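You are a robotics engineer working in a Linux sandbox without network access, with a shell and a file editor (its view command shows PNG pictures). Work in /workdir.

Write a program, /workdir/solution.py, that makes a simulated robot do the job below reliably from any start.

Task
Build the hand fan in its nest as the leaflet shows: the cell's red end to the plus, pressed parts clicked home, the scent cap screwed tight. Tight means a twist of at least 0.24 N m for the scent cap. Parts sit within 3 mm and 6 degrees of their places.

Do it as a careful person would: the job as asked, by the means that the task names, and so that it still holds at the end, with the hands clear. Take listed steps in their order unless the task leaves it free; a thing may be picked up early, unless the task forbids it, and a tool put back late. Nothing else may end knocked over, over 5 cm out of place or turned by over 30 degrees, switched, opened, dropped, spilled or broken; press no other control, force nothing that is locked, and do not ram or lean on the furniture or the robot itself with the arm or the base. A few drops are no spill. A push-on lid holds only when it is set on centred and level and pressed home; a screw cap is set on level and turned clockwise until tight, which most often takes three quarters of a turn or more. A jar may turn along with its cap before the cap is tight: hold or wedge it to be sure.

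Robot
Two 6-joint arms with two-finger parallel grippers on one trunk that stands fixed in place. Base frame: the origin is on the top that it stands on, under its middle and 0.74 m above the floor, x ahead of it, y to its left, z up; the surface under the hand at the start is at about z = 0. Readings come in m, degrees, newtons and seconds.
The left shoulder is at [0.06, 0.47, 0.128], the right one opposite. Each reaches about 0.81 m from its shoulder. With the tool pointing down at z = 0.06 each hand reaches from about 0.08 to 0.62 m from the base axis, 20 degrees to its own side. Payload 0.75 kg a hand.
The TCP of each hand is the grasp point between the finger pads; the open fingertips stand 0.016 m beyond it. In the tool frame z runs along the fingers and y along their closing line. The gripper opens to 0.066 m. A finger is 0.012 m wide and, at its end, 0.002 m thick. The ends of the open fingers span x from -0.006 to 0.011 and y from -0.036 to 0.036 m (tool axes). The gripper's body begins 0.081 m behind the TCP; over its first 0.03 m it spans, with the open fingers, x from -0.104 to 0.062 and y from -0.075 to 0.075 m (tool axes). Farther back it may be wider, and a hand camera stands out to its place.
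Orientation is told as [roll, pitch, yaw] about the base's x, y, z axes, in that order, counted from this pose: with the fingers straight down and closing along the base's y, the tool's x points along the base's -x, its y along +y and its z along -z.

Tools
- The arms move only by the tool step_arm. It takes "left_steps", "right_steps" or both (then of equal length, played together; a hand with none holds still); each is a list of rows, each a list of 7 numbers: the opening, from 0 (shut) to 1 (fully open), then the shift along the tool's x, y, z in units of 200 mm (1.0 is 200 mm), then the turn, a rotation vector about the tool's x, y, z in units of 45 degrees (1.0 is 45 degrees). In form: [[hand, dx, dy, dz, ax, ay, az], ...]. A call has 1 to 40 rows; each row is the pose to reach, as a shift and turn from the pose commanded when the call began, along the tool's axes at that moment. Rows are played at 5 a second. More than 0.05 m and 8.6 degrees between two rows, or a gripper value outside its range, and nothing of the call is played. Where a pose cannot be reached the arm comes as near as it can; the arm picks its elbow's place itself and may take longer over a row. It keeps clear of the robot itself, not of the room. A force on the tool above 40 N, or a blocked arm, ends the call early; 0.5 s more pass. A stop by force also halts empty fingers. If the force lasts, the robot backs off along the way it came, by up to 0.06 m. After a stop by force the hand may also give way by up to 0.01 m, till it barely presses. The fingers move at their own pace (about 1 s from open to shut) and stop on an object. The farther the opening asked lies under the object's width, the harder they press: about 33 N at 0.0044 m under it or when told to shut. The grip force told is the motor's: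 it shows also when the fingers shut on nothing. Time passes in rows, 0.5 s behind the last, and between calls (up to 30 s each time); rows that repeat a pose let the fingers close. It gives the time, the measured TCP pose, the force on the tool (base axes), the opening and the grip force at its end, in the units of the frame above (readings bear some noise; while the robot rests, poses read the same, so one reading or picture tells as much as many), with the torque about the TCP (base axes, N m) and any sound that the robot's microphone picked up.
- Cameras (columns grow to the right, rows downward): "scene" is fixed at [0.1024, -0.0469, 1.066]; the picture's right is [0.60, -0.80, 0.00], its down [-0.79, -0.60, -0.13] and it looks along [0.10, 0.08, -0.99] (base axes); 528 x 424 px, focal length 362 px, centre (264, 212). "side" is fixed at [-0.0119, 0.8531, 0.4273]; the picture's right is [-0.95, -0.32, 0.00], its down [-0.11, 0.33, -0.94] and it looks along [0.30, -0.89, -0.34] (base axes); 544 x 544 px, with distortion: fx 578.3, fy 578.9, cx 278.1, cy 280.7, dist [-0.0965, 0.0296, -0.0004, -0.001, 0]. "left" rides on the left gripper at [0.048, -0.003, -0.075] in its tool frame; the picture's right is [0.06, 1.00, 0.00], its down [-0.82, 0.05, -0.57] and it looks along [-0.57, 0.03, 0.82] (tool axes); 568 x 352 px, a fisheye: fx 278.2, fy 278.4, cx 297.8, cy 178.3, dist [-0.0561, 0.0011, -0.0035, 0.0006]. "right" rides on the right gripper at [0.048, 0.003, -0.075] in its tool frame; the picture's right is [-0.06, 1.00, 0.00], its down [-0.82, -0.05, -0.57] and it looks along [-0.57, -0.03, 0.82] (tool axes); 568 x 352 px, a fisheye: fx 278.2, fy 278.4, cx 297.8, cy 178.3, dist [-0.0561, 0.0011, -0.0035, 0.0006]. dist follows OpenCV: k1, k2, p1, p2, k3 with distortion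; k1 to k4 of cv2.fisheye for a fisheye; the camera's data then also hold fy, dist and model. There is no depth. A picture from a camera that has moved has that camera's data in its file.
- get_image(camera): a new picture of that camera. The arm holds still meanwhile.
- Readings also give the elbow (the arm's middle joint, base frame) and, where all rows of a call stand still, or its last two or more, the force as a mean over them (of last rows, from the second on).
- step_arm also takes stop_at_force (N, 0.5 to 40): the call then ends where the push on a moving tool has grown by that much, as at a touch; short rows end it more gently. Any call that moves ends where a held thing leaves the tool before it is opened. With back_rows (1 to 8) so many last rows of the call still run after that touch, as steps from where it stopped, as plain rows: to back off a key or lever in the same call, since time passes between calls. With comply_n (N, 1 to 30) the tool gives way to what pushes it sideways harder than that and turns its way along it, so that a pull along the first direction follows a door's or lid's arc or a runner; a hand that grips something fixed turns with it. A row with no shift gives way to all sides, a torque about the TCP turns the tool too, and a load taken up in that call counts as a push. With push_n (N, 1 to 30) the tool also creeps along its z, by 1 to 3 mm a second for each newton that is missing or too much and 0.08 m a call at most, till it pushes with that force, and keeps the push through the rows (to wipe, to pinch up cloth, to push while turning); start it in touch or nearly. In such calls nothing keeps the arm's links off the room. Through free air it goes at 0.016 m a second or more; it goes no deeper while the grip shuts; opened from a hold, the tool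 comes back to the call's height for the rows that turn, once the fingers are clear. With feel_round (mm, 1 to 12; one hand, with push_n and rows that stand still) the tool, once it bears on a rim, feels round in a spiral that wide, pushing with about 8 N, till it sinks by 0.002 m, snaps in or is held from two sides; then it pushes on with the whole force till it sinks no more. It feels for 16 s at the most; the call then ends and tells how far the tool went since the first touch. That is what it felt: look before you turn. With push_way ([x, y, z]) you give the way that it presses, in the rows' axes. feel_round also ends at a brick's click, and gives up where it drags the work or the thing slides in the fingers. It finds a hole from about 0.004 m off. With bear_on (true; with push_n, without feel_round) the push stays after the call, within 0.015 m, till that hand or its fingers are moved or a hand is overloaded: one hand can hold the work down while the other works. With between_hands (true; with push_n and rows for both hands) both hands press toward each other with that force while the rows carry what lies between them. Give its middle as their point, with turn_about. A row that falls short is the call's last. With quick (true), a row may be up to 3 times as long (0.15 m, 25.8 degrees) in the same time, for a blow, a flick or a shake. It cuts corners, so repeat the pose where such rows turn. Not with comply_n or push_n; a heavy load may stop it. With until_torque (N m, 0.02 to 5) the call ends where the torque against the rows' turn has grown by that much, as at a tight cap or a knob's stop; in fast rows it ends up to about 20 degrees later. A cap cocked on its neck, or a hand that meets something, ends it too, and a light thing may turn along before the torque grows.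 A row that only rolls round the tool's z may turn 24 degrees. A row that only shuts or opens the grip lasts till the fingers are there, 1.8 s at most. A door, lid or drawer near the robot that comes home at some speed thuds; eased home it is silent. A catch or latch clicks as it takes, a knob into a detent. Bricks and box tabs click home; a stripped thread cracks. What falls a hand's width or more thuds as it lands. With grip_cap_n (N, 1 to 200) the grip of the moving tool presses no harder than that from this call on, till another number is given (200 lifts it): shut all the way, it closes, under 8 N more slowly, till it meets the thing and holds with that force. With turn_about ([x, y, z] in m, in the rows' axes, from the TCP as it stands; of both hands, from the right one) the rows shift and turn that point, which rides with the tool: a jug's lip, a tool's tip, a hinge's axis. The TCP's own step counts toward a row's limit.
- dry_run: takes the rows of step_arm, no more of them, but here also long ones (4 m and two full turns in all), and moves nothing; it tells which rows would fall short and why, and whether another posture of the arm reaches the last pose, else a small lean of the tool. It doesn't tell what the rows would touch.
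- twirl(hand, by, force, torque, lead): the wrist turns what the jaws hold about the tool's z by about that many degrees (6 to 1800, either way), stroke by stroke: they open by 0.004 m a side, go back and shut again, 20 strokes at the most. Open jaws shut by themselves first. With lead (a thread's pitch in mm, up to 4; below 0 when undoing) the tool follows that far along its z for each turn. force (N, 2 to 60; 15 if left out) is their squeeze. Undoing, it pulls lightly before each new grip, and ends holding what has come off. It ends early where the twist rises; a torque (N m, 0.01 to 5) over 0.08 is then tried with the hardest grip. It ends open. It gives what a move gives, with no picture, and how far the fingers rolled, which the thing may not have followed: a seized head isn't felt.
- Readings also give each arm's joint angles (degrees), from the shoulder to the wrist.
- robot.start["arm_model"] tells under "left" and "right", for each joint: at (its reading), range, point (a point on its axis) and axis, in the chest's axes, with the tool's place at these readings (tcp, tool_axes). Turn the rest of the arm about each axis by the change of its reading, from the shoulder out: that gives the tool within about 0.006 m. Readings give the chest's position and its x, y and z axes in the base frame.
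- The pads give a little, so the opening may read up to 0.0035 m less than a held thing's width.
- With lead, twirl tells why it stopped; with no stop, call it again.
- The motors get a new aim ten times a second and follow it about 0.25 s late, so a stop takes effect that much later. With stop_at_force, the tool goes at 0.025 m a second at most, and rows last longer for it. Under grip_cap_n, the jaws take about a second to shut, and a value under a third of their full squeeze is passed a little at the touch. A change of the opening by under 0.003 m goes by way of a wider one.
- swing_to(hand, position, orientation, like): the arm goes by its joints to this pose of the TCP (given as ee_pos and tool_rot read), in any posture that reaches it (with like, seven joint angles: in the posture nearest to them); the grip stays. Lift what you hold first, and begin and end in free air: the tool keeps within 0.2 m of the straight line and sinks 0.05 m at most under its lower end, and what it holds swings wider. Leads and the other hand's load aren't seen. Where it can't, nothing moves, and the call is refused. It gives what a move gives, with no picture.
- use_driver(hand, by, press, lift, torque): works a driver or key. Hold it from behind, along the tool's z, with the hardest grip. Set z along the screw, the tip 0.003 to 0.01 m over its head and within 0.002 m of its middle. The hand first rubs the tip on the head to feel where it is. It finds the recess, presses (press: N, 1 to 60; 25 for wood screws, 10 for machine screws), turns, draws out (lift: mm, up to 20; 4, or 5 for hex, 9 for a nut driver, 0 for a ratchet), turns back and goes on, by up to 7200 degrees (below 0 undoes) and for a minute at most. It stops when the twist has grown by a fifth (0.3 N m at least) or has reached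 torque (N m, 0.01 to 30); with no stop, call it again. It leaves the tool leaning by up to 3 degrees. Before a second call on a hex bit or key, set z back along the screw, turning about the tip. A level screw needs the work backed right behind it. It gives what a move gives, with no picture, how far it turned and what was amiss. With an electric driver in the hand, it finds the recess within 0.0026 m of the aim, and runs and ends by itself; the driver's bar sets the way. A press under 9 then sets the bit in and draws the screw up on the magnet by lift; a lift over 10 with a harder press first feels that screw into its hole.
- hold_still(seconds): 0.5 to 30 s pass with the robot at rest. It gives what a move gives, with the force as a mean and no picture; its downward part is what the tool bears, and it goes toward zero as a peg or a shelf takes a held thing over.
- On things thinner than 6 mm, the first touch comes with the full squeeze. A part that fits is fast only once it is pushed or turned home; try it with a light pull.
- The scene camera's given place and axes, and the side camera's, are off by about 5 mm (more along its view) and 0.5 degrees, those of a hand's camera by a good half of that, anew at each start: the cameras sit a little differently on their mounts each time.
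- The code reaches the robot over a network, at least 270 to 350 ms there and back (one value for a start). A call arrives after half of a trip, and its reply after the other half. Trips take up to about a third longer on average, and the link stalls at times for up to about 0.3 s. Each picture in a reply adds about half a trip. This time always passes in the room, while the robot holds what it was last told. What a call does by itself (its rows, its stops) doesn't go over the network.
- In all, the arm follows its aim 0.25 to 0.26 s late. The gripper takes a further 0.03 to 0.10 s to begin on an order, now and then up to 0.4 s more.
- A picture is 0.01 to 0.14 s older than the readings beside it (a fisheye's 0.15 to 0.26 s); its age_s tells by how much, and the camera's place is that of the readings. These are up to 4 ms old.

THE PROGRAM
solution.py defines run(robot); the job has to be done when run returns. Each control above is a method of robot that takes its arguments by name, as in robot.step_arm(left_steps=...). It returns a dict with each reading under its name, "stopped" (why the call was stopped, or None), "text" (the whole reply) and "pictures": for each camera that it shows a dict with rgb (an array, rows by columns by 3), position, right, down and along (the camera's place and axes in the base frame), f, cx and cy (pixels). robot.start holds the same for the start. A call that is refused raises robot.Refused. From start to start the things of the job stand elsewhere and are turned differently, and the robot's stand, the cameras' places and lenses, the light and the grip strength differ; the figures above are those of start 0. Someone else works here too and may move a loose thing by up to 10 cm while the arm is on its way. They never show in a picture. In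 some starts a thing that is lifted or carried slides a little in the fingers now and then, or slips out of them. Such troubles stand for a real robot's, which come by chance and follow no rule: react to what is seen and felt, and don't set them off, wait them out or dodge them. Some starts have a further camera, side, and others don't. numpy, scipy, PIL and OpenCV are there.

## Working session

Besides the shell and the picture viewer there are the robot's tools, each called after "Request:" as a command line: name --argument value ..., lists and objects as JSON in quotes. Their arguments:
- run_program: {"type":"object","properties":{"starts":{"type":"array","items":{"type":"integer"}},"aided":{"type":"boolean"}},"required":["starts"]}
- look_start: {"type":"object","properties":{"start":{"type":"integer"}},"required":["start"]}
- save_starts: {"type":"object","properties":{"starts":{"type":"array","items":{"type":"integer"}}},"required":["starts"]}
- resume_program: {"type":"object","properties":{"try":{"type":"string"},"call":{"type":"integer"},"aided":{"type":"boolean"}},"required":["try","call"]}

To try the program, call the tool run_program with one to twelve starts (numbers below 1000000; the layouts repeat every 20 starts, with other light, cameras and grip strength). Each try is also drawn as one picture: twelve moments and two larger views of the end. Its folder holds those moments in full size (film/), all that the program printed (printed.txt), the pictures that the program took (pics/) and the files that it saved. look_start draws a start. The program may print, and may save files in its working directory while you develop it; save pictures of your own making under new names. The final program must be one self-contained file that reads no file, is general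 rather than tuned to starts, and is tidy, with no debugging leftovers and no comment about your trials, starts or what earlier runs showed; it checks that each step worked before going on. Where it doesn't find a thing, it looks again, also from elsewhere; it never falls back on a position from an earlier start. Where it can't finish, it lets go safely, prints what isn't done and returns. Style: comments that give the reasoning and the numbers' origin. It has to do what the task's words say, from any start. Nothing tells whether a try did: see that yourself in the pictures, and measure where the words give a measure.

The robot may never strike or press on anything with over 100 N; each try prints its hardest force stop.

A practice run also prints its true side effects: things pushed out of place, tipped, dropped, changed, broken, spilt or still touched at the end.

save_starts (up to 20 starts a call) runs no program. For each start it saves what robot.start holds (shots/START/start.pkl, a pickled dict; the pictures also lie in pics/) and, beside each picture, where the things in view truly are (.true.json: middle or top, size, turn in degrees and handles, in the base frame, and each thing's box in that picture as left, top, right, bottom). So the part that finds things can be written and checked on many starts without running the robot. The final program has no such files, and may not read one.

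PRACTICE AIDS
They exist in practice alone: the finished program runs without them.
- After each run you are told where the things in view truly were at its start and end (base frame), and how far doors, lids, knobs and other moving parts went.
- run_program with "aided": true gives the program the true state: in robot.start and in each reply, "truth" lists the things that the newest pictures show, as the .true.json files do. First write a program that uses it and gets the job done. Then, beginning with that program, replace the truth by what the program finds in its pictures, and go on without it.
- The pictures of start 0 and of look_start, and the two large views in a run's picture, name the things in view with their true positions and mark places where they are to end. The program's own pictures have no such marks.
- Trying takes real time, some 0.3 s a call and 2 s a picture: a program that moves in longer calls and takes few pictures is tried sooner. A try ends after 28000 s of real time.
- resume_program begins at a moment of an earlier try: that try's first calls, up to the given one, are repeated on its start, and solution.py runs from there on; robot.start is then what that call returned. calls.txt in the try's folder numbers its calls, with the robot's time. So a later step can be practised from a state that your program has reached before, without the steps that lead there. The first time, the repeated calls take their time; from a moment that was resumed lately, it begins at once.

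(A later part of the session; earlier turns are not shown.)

```bash
cd /workdir && cat src/1*.py src/20*.py 2>/dev/null | head -700
```

```text
import itertools

import cv2
import numpy as np
from scipy.optimize import least_squares
from scipy.spatial.transform import Rotation

DEG = np.pi / 180
DOWN = np.diag([-1.0, 1.0, -1.0])  # the tool's axes at orientation [0, 0, 0]


# --------------------------------------------------------------------------------------
# Rigid motions. A pose is a 4 x 4 matrix, a twist is [shift, rotation vector].
# --------------------------------------------------------------------------------------

def pose(rotation=np.eye(3), place=(0, 0, 0)):
    result = np.eye(4)
    result[:3, :3] = rotation
    result[:3, 3] = place
    return result


def inverse(t):
    return pose(t[:3, :3].T, -t[:3, :3].T @ t[:3, 3])


def rotation_of(vector):
    return cv2.Rodrigues(np.asarray(vector, float))[0]


def vector_of(rotation):
    return Rotation.from_matrix(rotation).as_rotvec()


def from_twist(twist):
    return pose(rotation_of(twist[3:]), twist[:3])


def to_twist(t):
    return np.r_[t[:3, 3], vector_of(t[:3, :3])]


def apply(t, points):
    return np.asarray(points, float) @ t[:3, :3].T + t[:3, 3]


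def level(x=0.0, y=0.0, z=0.0, yaw=0.0):
    return pose(rotation_of([0, 0, yaw]), [x, y, z])


def shifted(t, x=0.0, y=0.0, z=0.0):
    return level(x, y, z) @ t


def yaw_of(t):
    return np.arctan2(t[1, 0] - t[0, 1], t[0, 0] + t[1, 1])


def tilt_of(t):
    return np.arccos(np.clip(t[2, 2], -1, 1))


def wrapped(angle):
    return (angle + np.pi) % (2 * np.pi) - np.pi


def pointing(yaw, lean):
    """Tool rotation with the closing line level and the fingers leaning toward `yaw`."""
    return rotation_of([0, 0, yaw]) @ rotation_of([0, -lean, 0]) @ DOWN


def adjoint(t):
    """Matrix that carries a small twist from the frame t into t's parent frame."""
    rotation = t[:3, :3]
    lever = np.cross(t[:3, 3], rotation.T).T
    return np.block([[rotation, lever], [np.zeros((3, 3)), rotation]])


def spread(across, up, tilt, yaw):
    """Covariance of a pose in its own frame, from deviations in mm and degrees."""
    return np.diag(np.array([across, across, up, tilt * DEG, tilt * DEG, yaw * DEG]) ** 2)


def nearest_rotation(matrix):
    u, _, vt = np.linalg.svd(np.asarray(matrix, float))
    return u @ vt


def unit(vectors):
    return vectors / (np.linalg.norm(vectors, axis=-1, keepdims=True) + 1e-12)


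# --------------------------------------------------------------------------------------
# Shapes: the edges by which a thing is measured, and the solids that hide edges and
# that the hand must keep clear of.
# --------------------------------------------------------------------------------------

BRIM = 2  # sign of a top face's edge: brighter than the wall under it, where that is seen


class Shape:
    """Edges carry a sign: +1 where the face on their left is the brighter, 0 if unknown."""

    def __init__(self):
        self.edges = np.zeros((0, 7))  # point, direction, sign
        self.drums = []                # (frame, radius, z0, z1): outlines depend on the view
        self.solids = []               # (frame, kind, sizes)
        self.box_of = (0,)             # number of solids, and their bounds

    def curve(self, points, sign=0):
        points = np.asarray(points, float)
        middles = (points[1:] + points[:-1]) / 2
        rows = np.c_[middles, unit(np.diff(points, axis=0)), np.full(len(middles), sign)]
        self.edges = np.vstack([self.edges, rows])
        return self

    def line(self, a, b, sign=0, step=2.0):
        count = int(np.linalg.norm(np.subtract(b, a)) / step + 1.37)
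        return self.curve(np.linspace(a, b, count + 1), sign)

    def oblong(self, x0, x1, y0, y1, z, sign=0, step=2.0):
        corners = [(x0, y0, z), (x1, y0, z), (x1, y1, z), (x0, y1, z)]
        for a, b in zip(corners, corners[1:] + corners[:1]):
            self.line(a, b, sign, step)
        return self

    def ring(self, radius, z, sign=0, at=(0, 0), step=2.0, arc=(0, 360)):
        count = max(8, int(radius * (arc[1] - arc[0]) * DEG / step + 0.37))
        angles = (arc[0] + (arc[1] - arc[0]) * (np.arange(count) + 0.5) / count) * DEG
        c, s, zero = np.cos(angles), np.sin(angles), np.zeros(count)
        rows = np.c_[at[0] + radius * c, at[1] + radius * s, zero + z, -s, c, zero, zero + sign]
        self.edges = np.vstack([self.edges, rows])
        return self

    def box(self, x0, x1, y0, y1, z0, z1):
        low, high = np.minimum((x0, y0, z0), (x1, y1, z1)), np.maximum((x0, y0, z0), (x1, y1, z1))
        self.solids.append((np.eye(4), "box", (low, high)))
        return self

    def tube(self, inner, outer, z0, z1, at=(0, 0), outline=False):
        self.solids.append((level(*at), "tube", (inner, outer, z0, z1)))
        if outline:
            self.drums.append((level(*at), outer, z0, z1))
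        return self

    def lattice(self, outer, z0, z1):
        """Blades or spokes: they take up room but hide little."""
        self.solids.append((np.eye(4), "lattice", (0, outer, z0, z1)))
        return self

    def add(self, other, place=np.eye(4), edges=True):
        if edges:
            e = other.edges
            moved = np.c_[apply(place, e[:, :3]), e[:, 3:6] @ place[:3, :3].T, e[:, 6]]
            self.edges = np.vstack([self.edges, moved])
            self.drums += [(place @ frame, *rest) for frame, *rest in other.drums]
        self.solids += [(place @ frame, *rest) for frame, *rest in other.solids]
        return self

    def edges_from(self, eye):
        """All edges, with the two outlines of each drum as they appear from `eye`."""
        rows = [self.edges.copy()]
        sign, view = rows[0][:, 6], eye - self.edges[:, :3]
        wall_seen = sign * (view[:, 0] * self.edges[:, 4] - view[:, 1] * self.edges[:, 3]) > 0
        sign[:] = np.where(np.abs(sign) == BRIM, np.sign(sign) * wall_seen, sign)
        for frame, radius, z0, z1 in self.drums:
            x, y, _ = apply(inverse(frame), eye)
            half = np.arccos(min(1.0, radius / max(np.hypot(x, y), 1e-6)))
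            count = int((z1 - z0) / 1.5 + 1.37)
            heights = z0 + (z1 - z0) * (np.arange(count) + 0.5) / count
            for angle in np.arctan2(y, x) + np.array([half, -half]):
                points = np.c_[np.tile(radius * np.array([np.cos(angle), np.sin(angle)]),
                                       (count, 1)), heights]
                rows.append(np.c_[apply(frame, points), np.tile(frame[:3, 2], (count, 1)),
                                  np.zeros(count)])
        return np.vstack(rows)

    def hides(self, points, eye):
        """Which points lie behind a solid. Solids are shrunk so as not to hide their own edges."""
        hidden, skin = np.zeros(len(points), bool), 0.25
        for frame, kind, sizes in self.solids:
            if kind == "lattice":
                continue
            back = inverse(frame)
            start = apply(back, points)
            way = apply(back, eye) - start
            way[np.abs(way) < 1e-9] = 1e-9
            if kind == "box":
                a, b = (sizes[0] + skin - start) / way, (sizes[1] - skin - start) / way
                enter, leave = np.minimum(a, b).max(1), np.maximum(a, b).min(1)
                hidden |= np.maximum(enter, 0) < np.minimum(leave, 1)
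                continue
            inner, outer, z0, z1 = sizes
            a, b = (z0 + skin - start[:, 2]) / way[:, 2], (z1 - skin - start[:, 2]) / way[:, 2]
            speed = (way[:, :2] ** 2).sum(1)
            nearest = -(start[:, :2] * way[:, :2]).sum(1) / speed
            miss = ((start[:, :2] + nearest[:, None] * way[:, :2]) ** 2).sum(1)
            chord = np.sqrt(np.maximum((outer - skin) ** 2 - miss, 0) / speed)
            enter = np.maximum.reduce([np.minimum(a, b), nearest - chord, 0 * a])
            leave = np.minimum.reduce([np.maximum(a, b), nearest + chord, 0 * a + 1])
            bore = np.sqrt(np.maximum((inner + skin * (inner > 0)) ** 2 - miss, 0) / speed)
            hidden |= (enter < leave) & ((enter < nearest - bore) | (leave > nearest + bore))
        return hidden

    def bounds(self):
        """Opposite corners of a box around all solids."""
        if self.box_of[0] != len(self.solids):
            corners = []
            for frame, kind, sizes in self.solids:
                low, high = sizes if kind == "box" else ((-sizes[1], -sizes[1], sizes[2]),
                                                         (sizes[1], sizes[1], sizes[3]))
                corners += list(apply(frame, list(itertools.product(*zip(low, high)))))
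            self.box_of = len(self.solids), np.min(corners, 0), np.max(corners, 0)
        return self.box_of[1:]

    def distance(self, points):
        """Distance from each point to the nearest solid; below 0 inside one."""
        least = np.full(len(points), np.inf)
        for frame, kind, sizes in self.solids:
            p = apply(inverse(frame), points)
            if kind == "box":
                out = np.maximum(sizes[0] - p, p - sizes[1])
            else:
                inner, outer, z0, z1 = sizes
                r = np.hypot(p[:, 0], p[:, 1])
                out = np.c_[np.maximum(r - outer, inner - r if inner else -np.inf),
                            np.maximum(z0 - p[:, 2], p[:, 2] - z1)]
            least = np.minimum(least, np.linalg.norm(np.maximum(out, 0), axis=1)
                               + np.minimum(out.max(1), 0))
        return least
```

```bash
cd /workdir && cat src/25*.py src/27*.py src/30*.py
```

```text
# The sizes below were measured in close-ups of the parts from several sides. Each part's
# origin is on the table under it; the shell's and the nest's is the middle of the head,
# with the handle along -x.

def nest_shape():
    s = Shape().oblong(-150.8, 52.2, -52.2, 52.2, 8.6, step=4).box(-150.8, 52.2, -52.2, 52.2, 0, 8.6)
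    s.ring(42.3, 17.3, step=3).ring(35.2, 17.3, step=3).tube(35.2, 42.3, 8.6, 17.3)
    s.box(-128.7, -108.4, -22, 22, 8.6, 23)
    for side in (1, -1):
        s.line((-128.7, side * 28.2, 32.2), (-108.4, side * 28.2, 32.2))
        s.box(-128.7, -108.4, side * 22, side * 28.2, 8.6, 32.2)
    for x in (-128.7, -108.4):
        s.line((x, -20, 23), (x, 20, 23))
    return s


def shell_shape():
    s = Shape().ring(35.1, 34, BRIM, arc=(-140, 140)).ring(31.95, 34, -1).ring(35.1, 1.4, step=3)
    s.tube(31.95, 35.1, 0, 34, outline=True).tube(0, 32, 0, 4)
    s.ring(16.65, 13, 1).ring(11.9, 13, -1).tube(12.3, 16.6, 4, 13)            # motor seat
    s.line((-37.5, 21, 34), (-37.5, -21, 34), 1).box(-37.5, -32, -21, 21, 14, 34)  # neck
    s.line((-140, 21, 30.2), (-140, -21, 30.2), BRIM)
    s.line((-137.7, 18.8, 30.2), (-137.7, -18.8, 30.2), -1)
    s.box(-140, -137.7, -21, 21, 17, 30.2).box(-140, -37.5, -19, 19, 14, 16.8)
    for side in (1, -1):
        s.line((-40, side * 21.1, 30.2), (-140, side * 21.1, 30.2), side * BRIM)
        s.line((-40, side * 18.8, 30.2), (-137.7, side * 18.8, 30.2), -side)
        s.line((-40, side * 21.1, 17.9), (-140, side * 21.1, 17.9), step=4)
        s.box(-140, -37.5, side * 18.8, side * 21.1, 17.9, 30.2)
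        s.tube(0, 2.8, 17, 25, at=(-47, side * 11)).tube(0, 1.5, 25, 31, at=(-47, side * 11))
        for x in (-126, -90):                                                  # cell cradles
            s.oblong(x, x + 4.2, *sorted((side * 9.65, side * 12.15)), 27.1, 1)
            s.box(x, x + 4.2, side * 9.65, side * 12.15, 17, 27.1)
    s.ring(8.55, 17.9, 1, at=(-56, 0)).ring(5.05, 17.9, -1, at=(-56, 0))        # key hole
    s.oblong(-70, -66.9, -13, 13, 25.05, 1).box(-70, -66.9, -13, 13, 17, 25)    # board rib
    for x0, x1 in ((-133.8, -132), (-80.9, -78.05)):                           # contacts
        s.oblong(x0, x1, -5.1, 5.1, 29.6).box(x0, x1, -5.1, 5.1, 17, 29.6)
    return s


def motor_shape():
    """Its bare side mirrors the bench, so only the dark foot and the top make edges."""
    s = Shape().ring(12, 15.4, BRIM, step=1.2).ring(12, 1, -1).tube(0, 12, 0, 15.4)
    s.ring(3.65, 16.6, step=1.2).tube(0, 3.65, 15.4, 16.6)
    return s.tube(0, 1.45, 16.6, 26.6, outline=True).ring(1.45, 26.6, 1)


def impeller_shape():
    s = Shape().ring(11.7, 15.6, BRIM, step=1.5).tube(0, 11.7, 0, 15.6).lattice(28.7, 2, 9.3)
    t = np.linspace(0, 1, 9)[:, None]
    parabola = np.hstack([(1 - t) * (1 - 2 * t), 4 * t * (1 - t), t * (2 * t - 1)])
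    # A blade's high edge, tip and low edge, each through three (radius, degrees, z) points.
    outline = ([(13, -1.1, 9.4), (19.4, 1.9, 9.3), (25.85, 12.5, 9.5)],
               [(25.85, 12.5, 9.5), (28.7, -15.6, 7.2), (26.15, -43.7, 2.5)],
               [(26.15, -43.7, 2.5), (19.6, -47.5, 2.5), (13, -49.6, 2.4)])
    for blade, points in itertools.product(range(5), outline):
        radius, angle, z = (parabola @ points).T
        angle = (angle + 72 * blade) * DEG
        s.curve(np.c_[radius * np.cos(angle), radius * np.sin(angle), z - 0.4], -1)
    return s


def key_shape():
    s = Shape().ring(7.5, 12, step=1).ring(7.5, 5.4, step=1).ring(4.7, 0, step=1)
    return s.tube(0, 7.5, 5.4, 12, outline=True).tube(0, 4.7, 0, 5.4, outline=True)


def board_shape():
    s = Shape().oblong(-14, 14, -15, 15, 1.65, BRIM, 1.5).oblong(-14, 14, -15, 15, 0, -1, 1.5)
    s.box(-14, 14, -15, 15, 0, 1.65)
    for y in (-11, 11):                                                        # pin holes
        s.oblong(7.2, 10.8, y - 1.8, y + 1.8, 1.65, -BRIM, 1.2)
    for sides, top, sign in (((-6.35, 6.35, -6.35, 6.35), 10.75, 1),           # pot
                             ((-13.2, -8.2, -12, -3), 4.55, 1),                # plug
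                             ((-12.85, -8.4, 3.8, 12.45), 3, 0)):              # chip
        s.oblong(*sides, top, sign, 1.3).box(*sides, 1.65, top)
    s.tube(0, 3.75, 10.75, 19.4, outline=True).tube(0, 2.7, 19.4, 26.1, outline=True)
    return s.ring(2.7, 26.1, 1, step=1.2)


def cell_shape():
    """The red end points along +x."""
    s = Shape().tube(0, 9.05, -24.7, 23.8, outline=True)
    for z in (-24.7, 15.8, 23.8):
        s.ring(9.05, z, step=1.2)
    return Shape().add(s, pose(rotation_of([0, 90 * DEG, 0]), [0, 0, 9]))


def cover_shape():
    s = Shape().oblong(-51, 51, -21, 21, 5.6, step=3).box(-51, 51, -21, 21, 5.6, 15.75)
    s.box(-49.9, 49.1, -18, 18, 15.75, 19.6).box(-48, 48, -18.5, 18.5, 0, 5.6)
    s.oblong(28.55, 37.35, -4.4, 4.4, 19.6, -BRIM, 1)
    for side, end in ((1, 49.1), (-1, -49.9)):
        s.line((51, side * 21, 15.75), (-51, side * 21, 15.75), side * BRIM, 3)
        s.line((end, -14, 19.6), (end, 14, 19.6), side * BRIM)
        s.line((side * 51, -18, 17.8), (side * 51, 18, 17.8), side * BRIM)
    return s


def grille_shape():
    s = Shape().ring(35.1, 16.1, BRIM).ring(30.05, 16.1, -1).ring(35.1, 6.1)
    s.tube(30.05, 35.1, 6.1, 16.1, outline=True).tube(29, 31.5, 0, 6.1).lattice(30, 12, 16)
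    s.ring(15.1, 24.6, 1).tube(0, 15.1, 14, 24.6, outline=True)
    return s.ring(11.55, 29.15, 1).ring(9.55, 29.15, -1).tube(9.55, 11.55, 24.6, 29.15)


def disc_shape(radius, low, high):
    """Both rims are rounded off; `low` and `high` are where the straight side ends."""
    s = Shape().ring(radius, high, BRIM, step=1.2).ring(radius, low, step=1.5)
    return s.tube(0, radius, 0, high, outline=True)


def cap_shape():
    """Like the motor's, its side is a mirror."""
    return Shape().ring(14.95, 12.2, BRIM, step=1.2).tube(0, 14.95, 0, 12.2)


def leaflet_shape():
    """A tent card, from the middle of its front foot; it leans back by 36 degrees."""
    return Shape().add(Shape().box(-2, 160, -212, 212, 0, 328), pose(rotation_of([0, 36 * DEG, 0])))


# Tints as View.tints gives them, read off the parts in pictures under various light.
GREY, LILAC, PINK, YELLOW = (0.66, 0.25), (0.72, 0.48), (1.17, 0.49), (0.72, -0.42)
GREEN, BLUE = (0.0, -0.2), (0.35, 0.5)
REDDER, BRIGHTER, DARKER = (1, 0, 0), (0, 0, 1), (0, 0, -1)


class Part:
    """A part of the fan: how it looks, where it is held, and where it goes."""

    def __init__(self, name, shape, tint, seat, entry, grip, width, clicks=False,
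                 grip_yaws=None, mark=None, looks=0):
        self.name, self.shape, self.tint = name, shape, tint
        self.seat = level(seat[0], 0, seat[1])  # its pose in the shell's frame when it is home
        self.entry = entry                      # how far above the seat it first can touch
        self.grip = np.array([grip[0], 0, grip[1]])  # where the fingertips go
        self.width, self.clicks = width, clicks
        self.round = grip_yaws is None          # it may be held and seated at any turn
        self.grip_yaws = np.radians(range(0, 360, 20) if self.round else grip_yaws)
        self.mark = mark                        # a spot whose tint tells its ends apart
        self.looks = looks if self.round else 1  # turns in a circle that look alike; 0 for any
        self.place = None                       # where it lies, as far as that is known
        self.fitted = False
        self.botched = []                       # tool poses from which taking it up has failed
        edges = shape.edges_from(np.array([1e3, 0, 0]))[:, :3]
        self.points = edges[::len(edges) // 80 + 1]
        self.top = edges[:, 2].max()
        self.radius = np.hypot(edges[:, 0], edges[:, 1]).max()

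    def yaws(self, step):
        """The turns to try when looking for it."""
        return np.radians(np.arange(0, 360 / self.looks, step) if self.looks else [0])

    def grasp(self, yaw, lean):
        """The tool's pose in the part's frame. A leaning fingertip's corner dips by 5 mm sin."""
        rotation = pointing(yaw, lean)
        return pose(rotation, self.grip + (0, 0, 5 * abs(np.sin(lean))) - rotation @ FINGERTIP)


def parts_of_the_fan():
    """In the leaflet's order."""
    ends, sides = (0, 180), (0, 90, 180, 270)
    return [
        Part("front shell", shell_shape(), LILAC + (0.05,), (0, 0), 10, (-52, 20), 42, False, ends),
        Part("motor", motor_shape(), (0.7, 0.15, 0.55), (0, 6.4), 7, (0, 10), 24, True),
        Part("five-blade impeller", impeller_shape(), GREY + (0.75,), (0, 24.5), 10, (0, 10), 23.4,
             True, looks=5),
        Part("power key", key_shape(), GREY + (0.42,), (-56, 12), 7, (0, 9), 15),
        Part("speed board", board_shape(), BLUE + (-0.05,), (-56, 25), 6, (0, 6.2), 12.7, False,
             sides, ((-10.7, -7.5, 4.55), BRIGHTER)),
        Part("short cell", cell_shape(), GREEN + (0.5,), (-106, 19), 10, (0, 7), 18, True,
             ends, ((20, 0, 18), REDDER)),
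        Part("handle cover", cover_shape(), LILAC + (0.6,), (-89, 24.6), 6, (0, 8), 42, True,
             ends, ((33, 0, 19.6), DARKER)),
        Part("speed wheel", disc_shape(9.05, 0.8, 10.5), PINK + (0.2,), (-56, 44.5), 7, (0, 4), 18,
             True),
        Part("back grille", grille_shape(), LILAC + (0.15,), (0, 28), 6, (0, 18), 30, True),
        Part("scent pad", disc_shape(8.5, 0.75, 9.25), YELLOW + (0.7,), (0, 52.5), 5, (0, 5.5), 17),
        Part("scent cap", cap_shape(), GREY + (0.7,), (0, 52.6), 9, (0, 5), 30),
    ]

# --------------------------------------------------------------------------------------
# Pictures, and fitting a shape's edges to them.
# --------------------------------------------------------------------------------------

class Lens:
    """OpenCV's fisheye or radial model, as the picture's data name it."""

    def __init__(self, picture):
        self.focal = np.array([picture["f"], picture.get("fy", picture["f"])], float)
        self.centre = np.array([picture["cx"], picture["cy"]], float)
        self.fisheye = picture.get("model") == "fisheye"
        self.k = np.array(picture.get("dist", np.zeros(5)), float)

    def project(self, points):
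        x, y, z, k = points[..., 0], points[..., 1], points[..., 2], self.k
        if self.fisheye:
            r = np.hypot(x, y) + 1e-9
            angle = np.minimum(np.arctan2(r, z), 1.5)
            a2 = angle * angle
            gain = angle * (1 + a2 * (k[0] + a2 * (k[1] + a2 * (k[2] + a2 * k[3])))) / r
        else:
            z = np.maximum(z, 1.0)
            r2 = np.minimum((x * x + y * y) / (z * z), 1.5)
            gain = (1 + r2 * (k[0] + r2 * (k[1] + r2 * k[4]))) / z
        return np.stack([x * gain, y * gain], -1) * self.focal + self.centre


def sample(image, pixels, mode=cv2.INTER_LINEAR):
    """The image's values at an array of (column, row) places; 0 outside it."""
    flat = np.asarray(pixels, np.float32).reshape(-1, 2)
    padded = np.zeros((-(-max(len(flat), 1) // 1024) * 1024, 2), np.float32)
    padded[:len(flat)] = flat
    values = cv2.remap(image, padded.reshape(-1, 1024, 2), None, mode)
    return values.reshape((-1,) + image.shape[2:])[:len(flat)].reshape(
        pixels.shape[:-1] + image.shape[2:])


class Fit:
    """A pose found in a picture, its covariance, and how well the edges bear it out."""

    def __init__(self, place, covariance, support, count):
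        self.place, self.covariance, self.support, self.count = place, covariance, support, count


class View:
    """One picture. Poses handed to its methods are those of a shape in the camera's frame."""

    def __init__(self, picture, camera):
        self.lens = Lens(picture)
        self.camera = camera  # the camera's pose in the base frame
        self.rgb = np.asarray(picture["rgb"])[..., :3]
        self.image = cv2.GaussianBlur(self.rgb.astype(np.float32), (0, 0), 0.6)
        self.usable = np.zeros(self.rgb.shape[:2], np.uint8)
        self.usable[3:-3, 3:-3] = 1

    def shows(self, points):
        pixels = self.lens.project(points)
        return (sample(self.usable, pixels, cv2.INTER_NEAREST) > 0) & (points[..., 2] > 10)

    def tints(self, points):
        """Log red over green, blue over green, and green at some points, less the mat's own.

        The green mat fills most of any picture of the bench, and so cancels cast and brightness.
        """
        logs = np.log(self.image + 12)
        tints = np.dstack([logs[..., 0] - logs[..., 1], logs[..., 2] - logs[..., 1], logs[..., 1]])
        mat = (tints[..., 0] < -0.3) & (tints[..., 1] < 0) & (self.usable > 0)
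        mat = np.median(tints[mat], 0) if mat.sum() > 500 else (-0.66, -0.26, 4.7)
        return sample(tints, self.lens.project(points)) - mat

    def visible_edges(self, shape, place, screens=()):
        """The shape's edges that neither it nor the (shape, pose) pairs in `screens` hide."""
        eye = inverse(place)[:3, 3]
        edges = shape.edges_from(eye)
        edges = edges[self.shows(apply(place, edges[:, :3]))]
        edges = edges[~shape.hides(edges[:, :3], eye)]
        for other, other_place in screens:
            back = inverse(other_place)
            edges = edges[~other.hides(apply(back @ place, edges[:, :3]), back[:3, 3])]
        return edges

    def trace(self, edges, place):
        """Pixels of the edges, and unit normals that point to each edge's left face."""
        points = apply(place, edges[:, :3])
        pixels = self.lens.project(points)
        along = unit(self.lens.project(points + 0.1 * edges[:, 3:6] @ place[:3, :3].T) - pixels)
        return pixels, np.c_[along[:, 1], -along[:, 0]]

    def steps(self, pixels, normals, signs, reach):
        """Offset and height of the best colour step within `reach` px along each normal."""
        offsets = np.arange(-reach - 1, reach + 1.01, 0.5)
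        line = pixels[:, None] + normals[:, None] * offsets[:, None]
        along = normals[:, None, ::-1] * (1.2, -1.2)
        profile = sum(sample(self.image, line + k * along) for k in (-1, 0, 1)) / 3
        slope = profile[:, 2:] - profile[:, :-2]
        height = np.linalg.norm(slope, axis=2) / np.sqrt(3)
        offsets, middle = offsets[2:-2], height[:, 1:-1]
        merit = np.sqrt(middle) * np.exp(-0.5 * (offsets / (0.7 * reach)) ** 2)
        merit *= (middle >= height[:, 2:]) & (middle > height[:, :-2])
        merit *= slope[:, 1:-1].sum(2) * signs[:, None] >= 0
        best, rows = merit.argmax(1), np.arange(len(pixels))
        a, b, c = (height[rows, best + k] for k in range(3))
        peak = np.clip(0.25 * (a - c) / np.minimum(a - 2 * b + c, -1e-6), -0.25, 0.25)
        return offsets[best] + peak, np.where(merit.max(1) > 0, b, 0)

    def refine(self, shape, place, prior, covariance, screens=(), reaches=(5, 4, 3, 2, 2)):
        """Gauss-Newton fit of the edges from `place` on, held by a Gaussian prior."""
        stiffness = np.linalg.inv(covariance)
        edges = self.visible_edges(shape, place, screens)
        if len(edges) < 8:
            return Fit(prior, covariance, 0.0, len(edges))
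        for reach in reaches:
            pixels, normals = self.trace(edges, place)
            offsets, heights = self.steps(pixels, normals, edges[:, 6], reach)
            found = pixels + normals * offsets[:, None]
            # Steps under 2.5 grey levels are grain; from 12 on a step counts in full.
            trust = np.clip((heights - 2.5) / 9.5, 0, 1)
            scale = max(0.4, reach / 5)
            for _ in range(3):
                points = apply(place, edges[:, :3])
                pixels = self.lens.project(points)
                error = ((found - pixels) * normals).sum(1)
                slide = np.stack([((self.lens.project(points + 0.01 * axis) - pixels)
                                   * normals).sum(1) / 0.01 for axis in place[:3, :3].T], 1)
                jacobian = np.c_[slide, np.cross(edges[:, :3], slide)]
                # Neighbouring samples share their errors, hence twice the scale as deviation.
                weight = trust / (1 + (error / scale) ** 2) / (2 * scale) ** 2
                normal = jacobian.T @ (jacobian * weight[:, None]) + stiffness
                pull = jacobian.T @ (weight * error) - stiffness @ to_twist(inverse(prior) @ place)
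                place = place @ from_twist(np.linalg.solve(normal, pull))
        support = np.mean((np.abs(error) < 0.9) & (heights > 4))
        return Fit(place, np.linalg.inv(normal), support, len(edges))

    def search(self, shape, place, reach, yaws=(0.0,), screens=(), keep=3):
        """The level shifts (within `reach` mm) and turns of `place` that meet the most edges."""
        blurred = cv2.GaussianBlur(self.image, (0, 0), 1.1)
        gradient = np.dstack([cv2.Sobel(blurred, cv2.CV_32F, 1, 0) / 8,
                              cv2.Sobel(blurred, cv2.CV_32F, 0, 1) / 8])
        pitch = 2.0 * np.linalg.norm(place[:3, 3]) / self.lens.focal[0]  # 2 px on the shape
        line = np.arange(-(reach // pitch), reach // pitch + 1) * pitch
        shifts = np.array([(x, y, 0) for x in line for y in line])
        results = []
        for yaw in yaws:
            turned = place @ level(yaw=yaw)
            edges = self.visible_edges(shape, turned, screens)
            if len(edges) < 8:
                continue
            edges = edges[::len(edges) // 120 + 1]
            _, normals = self.trace(edges, turned)
            pixels = self.lens.project(apply(turned, edges[:, :3])
                                       + (shifts @ place[:3, :3].T)[:, None])
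            slope = (sample(gradient[..., :3].copy(), pixels) * normals[:, :1]
                     + sample(gradient[..., 3:].copy(), pixels) * normals[:, 1:])
            height = np.linalg.norm(slope, axis=2) * (slope.sum(2) * edges[:, 6] >= 0)
            merit = (height / (height + 10)).mean(1).reshape(len(line), -1).astype(np.float32)
            peaks = np.flatnonzero(merit >= cv2.dilate(merit, np.ones((3, 3))))
            for index in peaks[np.argsort(-merit.flat[peaks])[:keep]]:
                results.append((merit.flat[index], place @ level(*shifts[index], yaw)))
        return [found for _, found in sorted(results, key=lambda r: -r[0])[:keep]]
```

```bash
cd /workdir && cat src/40*.py src/50*.py src/60*.py
```

```text
# --------------------------------------------------------------------------------------
# The arm. All motion is planned in joint angles, where sag and friction are simple.
# --------------------------------------------------------------------------------------

FULL_OPENING = 66.0
FINGERTIP = np.array([3.8, 0.0, 16.0])  # middle of the two fingertips in the tool frame
# N mm of torque for each radian between a joint and its command, from pressing on the table.
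JOINT_STIFFNESS = np.array([200e3, 200e3, 220e3, 60e3, 68e3, 17e3])


class Interrupted(Exception):
    """A move ended early, or the arm is not where it was sent."""


class Chain:
    """Forward and inverse kinematics from the robot's own arm model."""

    JOINTS = [0, 1, 3, 4, 5, 6]  # the third of the seven listed joints is a dummy

    def __init__(self, model, chest):
        self.home = np.radians(model["at"])[self.JOINTS]
        self.limits = np.radians(model["range"])[self.JOINTS]
        self.points = apply(chest, 1000 * np.array(model["point"])[self.JOINTS])
        self.axes = unit(np.array(model["axis"])[self.JOINTS]) @ chest[:3, :3].T
        self.tool = chest @ pose(nearest_rotation(np.transpose(model["tool_axes"])),
                                 1000 * np.array(model["tcp"]))
        self.shoulder = self.points[1]

    def frames(self, q):
        """The tool's pose, and each joint's axis and a point on it."""
        rotation, shift = np.eye(3), np.zeros(3)
        axes, points = np.empty((6, 3)), np.empty((6, 3))
        for k in range(6):
            axes[k], points[k] = rotation @ self.axes[k], rotation @ self.points[k] + shift
            rotation = rotation @ rotation_of(self.axes[k] * (q[k] - self.home[k]))
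            shift = points[k] - rotation @ self.points[k]
        return pose(rotation, shift) @ self.tool, axes, points

    def forward(self, q):
        return self.frames(q)[0]

    def jacobian(self, q):
        tool, axes, points = self.frames(q)
        return tool, np.vstack([np.cross(axes, tool[:3, 3] - points).T, axes.T])

    def solve(self, goal, q):
        """The joint angles for `goal` that are reached from q; None if there are none."""
        q = np.array(q, float)
        scale = np.array([1, 1, 1, 200, 200, 200])
        for _ in range(25):
            tool, jacobian = self.jacobian(q)
            error = scale * np.r_[goal[:3, 3] - tool[:3, 3],
                                  vector_of(goal[:3, :3] @ tool[:3, :3].T)]
            if np.abs(error).max() < 0.005:
                return q
            jacobian = jacobian * scale[:, None]
            step = np.linalg.solve(jacobian.T @ jacobian + 4 * np.eye(6), jacobian.T @ error)
            q += step * min(1.0, 0.5 / np.abs(step).max())
            q[2] = max(q[2], 2 * DEG)  # the elbow bends one way only
        return None


class Arm:
    """`q` are the joint angles as the motors read them; the links stand at q + `zero_error`."""

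    def __init__(self, robot, side):
        self.robot, self.side = robot, side
        self.sign = 1 if side == "left" else -1
        start = robot.start
        chest = pose(nearest_rotation(np.transpose(start["chest axes"])),
                     1000 * np.array(start["chest position"]))
        self.chain = Chain(start["arm_model"][side], chest)
        self.zero_error = np.zeros(6)
        self.mount = None          # the camera's pose in the tool frame
        self.opening = FULL_OPENING
        self.learnt = np.zeros((6, 2))  # what the model lacks of each joint's sag and friction
        self.doubt = np.tile(np.diag([0.2 * DEG, 0.15 * DEG]) ** 2, (6, 1, 1))
        self.bearing = np.zeros(6)      # the share of the command that presses down
        self.heard = []
        self.load = None                # (part, its pose in the tool frame)
        self.read(start)
        self.command, self.in_step = self.q.copy(), False

    # ---- state

    def read(self, reply):
        side = self.side
        rotation = Rotation.from_euler("xyz", reply[side + "_tool_rot"], degrees=True).as_matrix()
        reading = pose(rotation @ DOWN, 1000 * np.array(reply[side + "_ee_pos"]))
        # Joints (to 0.1 degrees) and pose (to 0.1 mm and degrees) together give q more finely.
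        q = np.radians(reply[side + "_joint angles"])[Chain.JOINTS]
        tool, jacobian = self.chain.jacobian(q)
        error = np.r_[reading[:3, 3] - tool[:3, 3], vector_of(reading[:3, :3] @ tool[:3, :3].T)]
        weighted = jacobian.T * np.repeat([1, 1 / DEG ** 2], 3)
        self.q = q + np.linalg.solve(weighted @ jacobian + np.eye(6) / DEG ** 2, weighted @ error)
        self.force = np.array(reply.get(side + "_mean force", reply[side + "_force"]))
        self.torque = np.array(reply[side + "_torque"])
        self.width = 1000 * reply[side + "_width"]
        self.squeeze = reply[side + "_grasp_force"]
        self.heard += [line[7:] for line in reply["text"].splitlines() if line.startswith("heard: ")]
        self.reply = reply

    def tool(self, q=None):
        return self.chain.forward((self.q if q is None else q) + self.zero_error)

    def reach(self, goal, q):
        """Joint angles for a pose, in the posture of q; None if out of range."""
        q = self.chain.solve(goal, q + self.zero_error)
        if q is None or (q < self.chain.limits[:, 0] + 5 * DEG).any() or (
                q > self.chain.limits[:, 1] - 5 * DEG).any():
            return None
        return q - self.zero_error

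    def near(self, goal, q=None):
        q = self.reach(goal, self.q if q is None else q)
        if q is None:
            raise Interrupted("a pose is out of reach")
        return q

    def posture(self, goal):
        """Joint angles for a pose with the elbow up and the wrist down; None if out of range."""
        wrist = goal[:3, 3] - 200 * goal[:3, 2] - self.chain.shoulder  # 200 mm behind the TCP
        if np.linalg.norm(wrist) > 600:
            return None
        home, q = self.chain.tool, self.chain.home.copy()
        reach = home[:3, 3] - self.chain.shoulder
        swing = wrapped(np.arctan2(wrist[1], wrist[0]) - np.arctan2(reach[1], reach[0]))
        q[0] += swing * np.sign(self.chain.axes[0, 2])
        roll = yaw_of(goal @ pose(DOWN)) - yaw_of(home @ pose(DOWN)) - swing
        q[5] = wrapped(q[5] + roll * np.sign(self.chain.axes[5, 2]))
        q = self.chain.solve(goal, q)
        if q is None:
            return None
        q[5] = wrapped(q[5])
        room = np.minimum(q - self.chain.limits[:, 0], self.chain.limits[:, 1] - q)
        return q - self.zero_error if room.min() > 12 * DEG and q[4] > 12 * DEG else None

    # ---- sag and friction

    def lead(self, q, way):
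        """How far the command must lie beyond q for joints that come from the side `way`."""
        tool, _, points = self.chain.frames(q)
        out = np.linalg.norm((tool[:3, 3] - points[1])[:2])
        # Measured in free air: the shoulder's sag and friction grow with the reach.
        sag = np.array([0, -0.0029 * (out - 90), -0.5, 0, 0, 0])
        friction = np.array([0.22, 0.15 - 0.35 * sag[1], 0.3, 0.2, 0.1, 0.35])
        return sag * DEG + self.learnt[:, 0] + way * np.maximum(friction * DEG + self.learnt[:, 1], 0)

    def learn(self, miss, way, travel):
        """Kalman update after a free move: friction stays, the sag changes with the posture."""
        for k in np.flatnonzero(travel > 0.1 * DEG):
            doubt, row = self.doubt[k], np.array([1, way[k]])
            doubt[0, 0] += (0.02 * DEG + 0.004 * travel.max()) ** 2
            gain = doubt @ row / (row @ doubt @ row + (0.13 * DEG) ** 2)
            self.learnt[k] += gain * miss[k]
            doubt -= np.outer(gain, row @ doubt)

    def send(self, commands, openings=None, **options):
        """Play joint commands as rows, at most 40 to a call."""
        openings = [self.opening] * len(commands) if openings is None else openings
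        for first in range(0, len(commands), 40):
            back, rows = inverse(self.chain.forward(self.command)), []
            for command, opening in list(zip(commands, openings))[first:first + 40]:
                twist = to_twist(back @ self.chain.forward(command))
                rows.append([float(np.clip(opening / FULL_OPENING, 0, 1)),
                             *(twist[:3] / 200).tolist(), *(twist[3:] / (45 * DEG)).tolist()])
            reply = self.robot.step_arm(**{self.side + "_steps": rows}, **options)
            self.read(reply)
            self.command, self.opening = np.array(command), opening
            if reply["stopped"]:
                self.lose_step(reply["stopped"])

    def lose_step(self, why):
        """After an early end, the commanded pose that rows count from is only roughly known."""
        self.command, self.bearing, self.in_step = self.q + self.lead(self.q, 0), np.zeros(6), False
        raise Interrupted(why)

    def follow(self, path, force=None, **options):
        """Go through joint angles, each joint's command leading it by its sag and friction.

        Near or in touch, give a force: the tool then also bears straight down with so many N.
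        """
        before, command = self.q, self.command - self.bearing
        self.bearing = -(force or 0) * self.chain.jacobian(path[-1])[1][2] / JOINT_STIFFNESS
        anchor, way, commands = before.copy(), np.zeros(6), []
        for q in path:
            moves = np.abs(q - anchor) > 0.04 * DEG  # the others keep their command, and so stay
            way[moves], anchor[moves] = np.sign(q - anchor)[moves], q[moves]
            command = np.where(moves, q + self.lead(q, way), command)
            commands.append(command + self.bearing)
        self.send(self.spaced(commands), **options)
        miss = path[-1] - self.q
        if force is None:
            if np.abs(miss).max() > 2.5 * DEG:
                self.in_step = False
                raise Interrupted("the arm did not get where it was sent")
            self.learn(miss, way, np.abs(self.q - before))

    def spaced(self, commands, shift=42.0, turn=7.5 * DEG):
        """The commands, with more put between them where a row would be too long."""
        rows, last = [], self.command
        for command in commands:
            count = 1
            while True:
                steps = np.linspace(last, command, count + 1)
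                poses = [self.chain.forward(step) for step in steps]
                twists = np.array([to_twist(inverse(a) @ b) for a, b in zip(poses, poses[1:])])
                excess = max(np.linalg.norm(twists[:, :3], axis=1).max() / shift,
                             np.linalg.norm(twists[:, 3:], axis=1).max() / turn)
                if excess <= 1:
                    break
                count = max(count + 1, int(count * excess))
            rows += list(steps[1:])
            last = command
        return rows

    # ---- moves

    def swing(self, q):
        """Go by the robot's own joint move, after which the commanded pose is known again."""
        command = q + self.lead(q, np.sign(q - self.q))
        goal = self.chain.forward(command)
        angles = Rotation.from_matrix(goal[:3, :3] @ DOWN).as_euler("xyz", degrees=True)
        self.read(self.robot.swing_to(
            hand=self.side, position=(goal[:3, 3] / 1000).tolist(), orientation=angles.tolist(),
            like=np.degrees(np.insert(command, 2, 0)).tolist()))
        self.command, self.bearing, self.in_step = command, np.zeros(6), True
        if self.reply["stopped"]:
            self.lose_step(self.reply["stopped"])

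    def straight(self, goal, step=12.0):
        """Joint angles along the straight line from the tool to `goal`."""
        start = self.tool()
        shift, turn = goal[:3, 3] - start[:3, 3], vector_of(goal[:3, :3] @ start[:3, :3].T)
        count = int(max(np.linalg.norm(shift) / step, np.linalg.norm(turn) / (6 * DEG))) + 1
        path = [self.q]
        for part in np.arange(1, count + 1) / count:
            path.append(self.near(pose(rotation_of(turn * part) @ start[:3, :3],
                                       start[:3, 3] + shift * part), path[-1]))
        return path[1:]

    def slide(self, goal, force=None):
        self.follow(self.straight(goal), force)

    def miss(self, goal, point=FINGERTIP):
        return apply(goal, point) - apply(self.tool(), point)

    def settle(self, goal, across, up, point=FINGERTIP, tries=6):
        """Creep up on a pose: each move ends about 0.5 mm off, but the reading tells where."""
        for _ in range(tries):
            miss = self.miss(goal, point)
            turn = np.linalg.norm(vector_of(goal[:3, :3] @ self.tool()[:3, :3].T))
            if np.hypot(miss[0], miss[1]) < across and abs(miss[2]) < up and turn < 0.8 * DEG:
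                return True
            self.slide(goal)
        return False

    def jaws(self, opening, **options):
        self.send([self.command] * 2, [opening] * 2, **options)

    def rest(self):
        """Let the arm come to rest: a hand camera's picture is up to 0.26 s old."""
        self.send([self.command])


# --------------------------------------------------------------------------------------
# The hand: how it looks to its own camera, and the room it takes up.
# --------------------------------------------------------------------------------------

# One finger of the shut gripper in the tool frame, from its outline in the hand cameras.
TIP_NEAR, TIP_FAR, ROOT_FAR = (8.7, -0.15, 16), (-1.1, -0.15, 16), (-21.6, 5.55, -40)
TIP_BACK, MIDDLE_BACK = (8.7, 1.85, 16), (14.85, 15.3, -15)
FINGER_OUTLINE = [TIP_NEAR, TIP_FAR, ROOT_FAR, (-32, 8, -66), (-30, 50, -75), (20, 90, -75),
                  (28, 34, -52), (27, 29, -47), (19, 24, -36), TIP_BACK, TIP_NEAR]


def both_fingers(points, width):
    points = np.asarray(points, float) + (0, width / 2, 0)
    return points, points * (1, -1, 1)


def finger_shape(width):
    shape = Shape()
    for a, b in ((TIP_NEAR, TIP_FAR), (TIP_FAR, ROOT_FAR), (TIP_BACK, MIDDLE_BACK)):
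        for points in both_fingers(np.linspace(a, b, 21)[1:-1], width):
            shape.curve(points)
    return shape


def mask_fingers(view, mount, width):
    outline = np.vstack([np.linspace(a, b, 8) for a, b in zip(FINGER_OUTLINE, FINGER_OUTLINE[1:])])
    mask = np.zeros_like(view.usable)
    for points in both_fingers(outline, width):
        pixels = view.lens.project(apply(inverse(mount), points))
        cv2.fillPoly(mask, [np.round(pixels).astype(np.int32)], 1)
    view.usable[cv2.dilate(mask, np.ones((7, 7), np.uint8)) > 0] = 0


# Boxes round the gripper's rail, its camera, the bracket opposite that, and the wrist.
HAND_BOXES = (((-24, -75, -100), (24, 75, -72)), ((30, -12, -92), (62, 12, -66)),
              ((-115, -24, -140), (-24, 24, -98)), ((-36, -36, -235), (36, 36, -110)))
HAND_BODY = np.vstack([list(itertools.product(*(np.linspace(a, b, (b - a) // 37 + 2)
                                                for a, b in zip(*box)))) for box in HAND_BOXES])


def finger_points(width):
    sections = ((16, -2.0, 9.5, 0, 2.2), (-15, -13, 15, 3, 15.3), (-45, -24, 27, 6, 29))
    corners = np.array([[(x, y, z) for x in (x0, (x0 + x1) / 2, x1) for y in (y0, y1)]
                        for z, x0, x1, y0, y1 in sections])
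    finger = np.vstack([np.linspace(corners[0], corners[1], 9),
                        np.linspace(corners[1], corners[2], 4)[1:]]).reshape(-1, 3)
    return np.vstack(both_fingers(finger, width))


def hand_points(arm):
    """Points all over the hand and what it holds, in the tool frame."""
    if arm.load is None:
        return np.vstack([HAND_BODY, finger_points(arm.opening)])
    part, held = arm.load
    return np.vstack([HAND_BODY, finger_points(part.width), apply(held, part.points)])


def take_picture(arm):
    arm.rest()
    picture = arm.robot.get_image(camera=arm.side)["pictures"][arm.side]
    if arm.mount is None:  # the picture's data tell the mount as it was drawn up
        axes = np.transpose([picture["right"], picture["down"], picture["along"]])
        arm.mount = inverse(arm.chain.forward(arm.q)) @ pose(
            nearest_rotation(axes), 1000 * np.array(picture["position"]))
    view = View(picture, arm.tool() @ arm.mount)
    rows, columns = np.indices(view.usable.shape)
    middle = np.array(view.usable.shape) / 2
    view.usable[np.hypot(rows - middle[0], columns - middle[1]) > 262] = 0  # the lens's rim
    return view


def look(arm):
    view = take_picture(arm)
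    mask_fingers(view, arm.mount, arm.width)
    return view


def calibrate_camera(arm):
    """The camera sits a few mm off its mount; the fingers' outlines tell how."""
    place = None
    for opening in (12.0, 38.0, FULL_OPENING):
        arm.jaws(opening)
        view, fingers = take_picture(arm), finger_shape(arm.width)
        if place is None:
            place = inverse(arm.mount)
            carry = adjoint(arm.mount)
            covariance = carry @ spread(3, 3, 0.25, 0.25) @ carry.T
            starts = [found for z in (-6, -3, 0, 3, 6)
                      for found in view.search(fingers, place @ level(z=z), 8, keep=1)]
        fit = max((view.refine(fingers, start, place, covariance, reaches=(4, 3, 2, 2))
                   for start in starts), key=lambda f: f.support)
        place, covariance, starts = fit.place, fit.covariance, [fit.place]
    arm.mount = inverse(place)
    return fit.support



# --------------------------------------------------------------------------------------
# The site: what stands where, and how the arms' readings err.
# --------------------------------------------------------------------------------------

PLATE_TOP = 10.0  # the shell's head lies on the nest's plate
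STAND = Shape().tube(0, 52, 0, 40).tube(0, 25, 0, 900)  # the robot's own pole


class Site:
    def __init__(self, robot):
        self.arms = [Arm(robot, "left"), Arm(robot, "right")]
        self.parts = parts_of_the_fan()
        self.nest = None
        self.fixtures = [(STAND, np.eye(4))]  # what is neither a part nor the nest
        self.sightings = []  # of the nest: (arm, joint angles, Fit in the camera's frame)
        self.surveys = 0

    def work(self):
        """The nest with the parts that are in it, in the shell's frame."""
        shape = Shape().add(nest_shape(), level(z=-9.0), edges=not self.parts[0].fitted)
        for part in self.parts:
            if part.fitted:
                shape.add(part.shape, part.seat, edges=part.looks <= 1)
        return shape

    def work_place(self):
        return self.nest @ level(z=PLATE_TOP)

    def obstacles(self, without=None):
        loose = [(part.shape, part.place) for part in self.parts
                 if part.place is not None and part is not without]
        work = [] if self.nest is None else [(self.work(), self.work_place())]
        return loose + work + self.fixtures

    def calibrate(self):
        """Find the joints' zero errors with which the nest stands still and lies level."""
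        noise = spread(0.7, 0.7, 0.25, 0.25)  # what zero errors alone do not explain

        def errors(x):
            zeros = {"left": x[:6], "right": x[6:12]}
            rows = [x[:12] / (2.5 * DEG)]
            for arm, q, fit in self.sightings:
                seen = arm.chain.forward(q + zeros[arm.side]) @ arm.mount @ fit.place
                error = to_twist(inverse(level(x[12], x[13], PLATE_TOP, x[14])) @ seen)
                rows.append(np.linalg.solve(np.linalg.cholesky(fit.covariance + noise), error))
            return np.concatenate(rows)

        start = np.r_[self.arms[0].zero_error, self.arms[1].zero_error,
                      self.nest[:2, 3], yaw_of(self.nest)]
        result = least_squares(errors, start, x_scale=[DEG] * 12 + [3, 3, DEG],
                               loss="soft_l1", f_scale=2, max_nfev=12)
        self.arms[0].zero_error, self.arms[1].zero_error = result.x[:6], result.x[6:12]
        self.nest = level(*result.x[12:14], 0, result.x[14])


def clearance(points, obstacles):
    """The least distance from the points to the obstacles, counted up to 40 mm."""
    least = 40.0
    for shape, place in obstacles:
        local = apply(inverse(place), points)
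        low, high = shape.bounds()
        local = local[((local > low - least) & (local < high + least)).all(1)]
        if len(local):
            least = min(least, shape.distance(local).min())
    return least


def body_room(tool, obstacles):
    points = apply(tool, HAND_BODY)
    return min(clearance(points, obstacles), points[:, 2].min())


def find(view, shape, expected, covariance, reach=0.0, yaws=(0.0,), heights=(0.0,), screens=()):
    """The best fit of a shape near its expected pose in the base frame."""
    back = inverse(view.camera)
    prior, screens = back @ expected, [(other, back @ place) for other, place in screens]
    fits = [view.refine(shape, prior, prior, covariance, screens)]
    for z in heights if reach else ():
        for start in view.search(shape, prior @ level(z=z), reach, yaws, screens):
            fits.append(view.refine(shape, start, start @ level(z=-z), covariance, screens))
    return max(fits, key=lambda fit: fit.support)


# --------------------------------------------------------------------------------------
# Ways through free air.
# --------------------------------------------------------------------------------------

CARRY_HEIGHT = 50.0  # nothing that lies loose on the bench is taller than 34 mm


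def crossing(arm, q, goal, q_goal):
    """Joint angles along a straight line on which a held part stays level; None if out of reach."""
    start = arm.tool(q)
    turn = goal[:3, :3] @ start[:3, :3].T
    rough = (q_goal - q)[[0, 5]] @ np.sign(arm.chain.axes[[0, 5], 2])
    yaw = rough + wrapped(yaw_of(turn) - rough)
    rest = vector_of(rotation_of([0, 0, -yaw]) @ turn)
    shift = goal[:3, 3] - start[:3, 3]
    count = int(max(np.linalg.norm(shift) / 30, abs(yaw) / (7 * DEG),
                    np.linalg.norm(rest) / (5 * DEG))) + 1
    path = [q]
    for part in np.arange(1, count + 1) / count:
        rotation = rotation_of([0, 0, yaw * part]) @ rotation_of(rest * part) @ start[:3, :3]
        q = arm.reach(pose(rotation, start[:3, 3] + shift * part), path[-1])
        if q is None:
            return None
        path.append(q)
    return path[1:] if np.abs(path[-1] - q_goal).max() < DEG else None


def route(arm, goal, obstacles):
    """Up, across and down to `goal`, as low as keeps 12 mm clear of everything."""
    points, start, q_goal = hand_points(arm), arm.tool(), arm.posture(goal)
    if q_goal is None:
        raise Interrupted("a pose is out of reach")

    def raised(place, height):
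        return shifted(place, z=max(0, height - apply(place, points)[:, 2].min()))

    def drawn(place, anchor, distance):
        way = (anchor - place[:3, 3])[:2]
        return shifted(place, *unit(way) * min(distance, np.linalg.norm(way) / 2))

    # Nearer to the shoulder the arm can go higher; amid its half of the bench it has most room.
    detours = [(arm.chain.shoulder, 0)] + [(anchor, distance) for distance in (60, 140) for anchor
                                           in (arm.chain.shoulder, (300, 200 * arm.sign, 0))]
    for detour, height in itertools.product(detours, CARRY_HEIGHT + np.arange(5) * 20):
        first, last = raised(start, height), raised(goal, height)
        path = [arm.q]
        stops = [first, drawn(first, *detour), drawn(last, *detour), last, goal]
        for index, stop in enumerate(stops):
            q = arm.posture(stop) if index >= 2 else arm.reach(stop, path[-1])
            leg = None if q is None else crossing(arm, path[-1], stop, q)
            if leg is None or (0 < index < 4 and min(
                    clearance(apply(arm.tool(step), points), obstacles) for step in leg) < 12):
                break
            path += [step for step in leg if np.abs(step - path[-1]).max() > 1e-4]
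        else:
            return path[1:] or path
    raise Interrupted("there is no free way for the hand")


def strain(arm, goal):
    """How awkward a pose is, with room to rise above it: 0 when easy, inf when out of reach."""
    q = arm.posture(shifted(goal, z=70))
    if q is None or arm.posture(goal) is None:
        return np.inf
    bend, roll = q[2] / DEG, abs(q[5]) / DEG
    # A stretched arm moves in jerks; a folded one brings the wrist close to its own base.
    if not 25 < bend < 150:
        return np.inf
    return max(0, (55 - bend) / 15) ** 2 + max(0, (bend - 130) / 15) ** 2 + (roll / 150) ** 4


def travel(site, arm, goal):
    arm.follow(route(arm, goal, site.obstacles()))


def parking_place(arm):
    return pose(pointing(0, 0), (250, 440 * arm.sign, 200))


def park(site, arm):
    if np.linalg.norm(arm.miss(parking_place(arm))) > 30:
        travel(site, arm, parking_place(arm))


def aimed(arm, target, yaw, lean, distance):
    """The tool pose from which the camera has `target` in the middle of its picture."""
    rotation = pointing(yaw, lean)
    return pose(rotation, target - rotation @ apply(arm.mount, (0, 0, distance)))


def sight_nest(site, arm):
    """Look at the nest from several sides; the differences show the joints' zero errors."""
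    middle, count = apply(site.nest, (-50, 0, 10)), 0
    out = np.arctan2(*(middle - arm.chain.shoulder)[1::-1])
    for turn, distance in ((0, 230), (-55, 170), (55, 170), (0, 150), (-30, 200), (30, 200)):
        goals = [aimed(arm, middle, out + turn * DEG, lean * DEG, distance + back)
                 for back in (0, 50, 100) for lean in (-15, 0, 15, 25)]
        goals = [goal for goal in goals if strain(arm, shifted(goal, z=-40)) < 2
                 and apply(goal, FINGERTIP)[2] > 60
                 and clearance(apply(goal, hand_points(arm)), site.obstacles()) > 25]
        if not goals or count == 4:
            continue
        travel(site, arm, goals[0])
        # Until the first sighting, the camera may be some centimetres from where it is read.
        search = (14,) if count else (40, np.radians([-5, 0, 5]), (-16, -8, 0, 8, 16))
        view = look(arm)
        fit = find(view, site.work(), site.work_place(), spread(10, 8, 3, 3), *search)
        note("nest", arm, view, site.work(), fit, site.work_place())
        if fit.support > 0.55:
            site.sightings.append((arm, arm.q.copy(), fit))
            site.calibrate()
            count += 1
    log("  zero", np.degrees(arm.zero_error), site.nest[:2, 3])
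    if count < 2:
        raise Interrupted(f"the {arm.side} hand's camera does not make out the nest")
```

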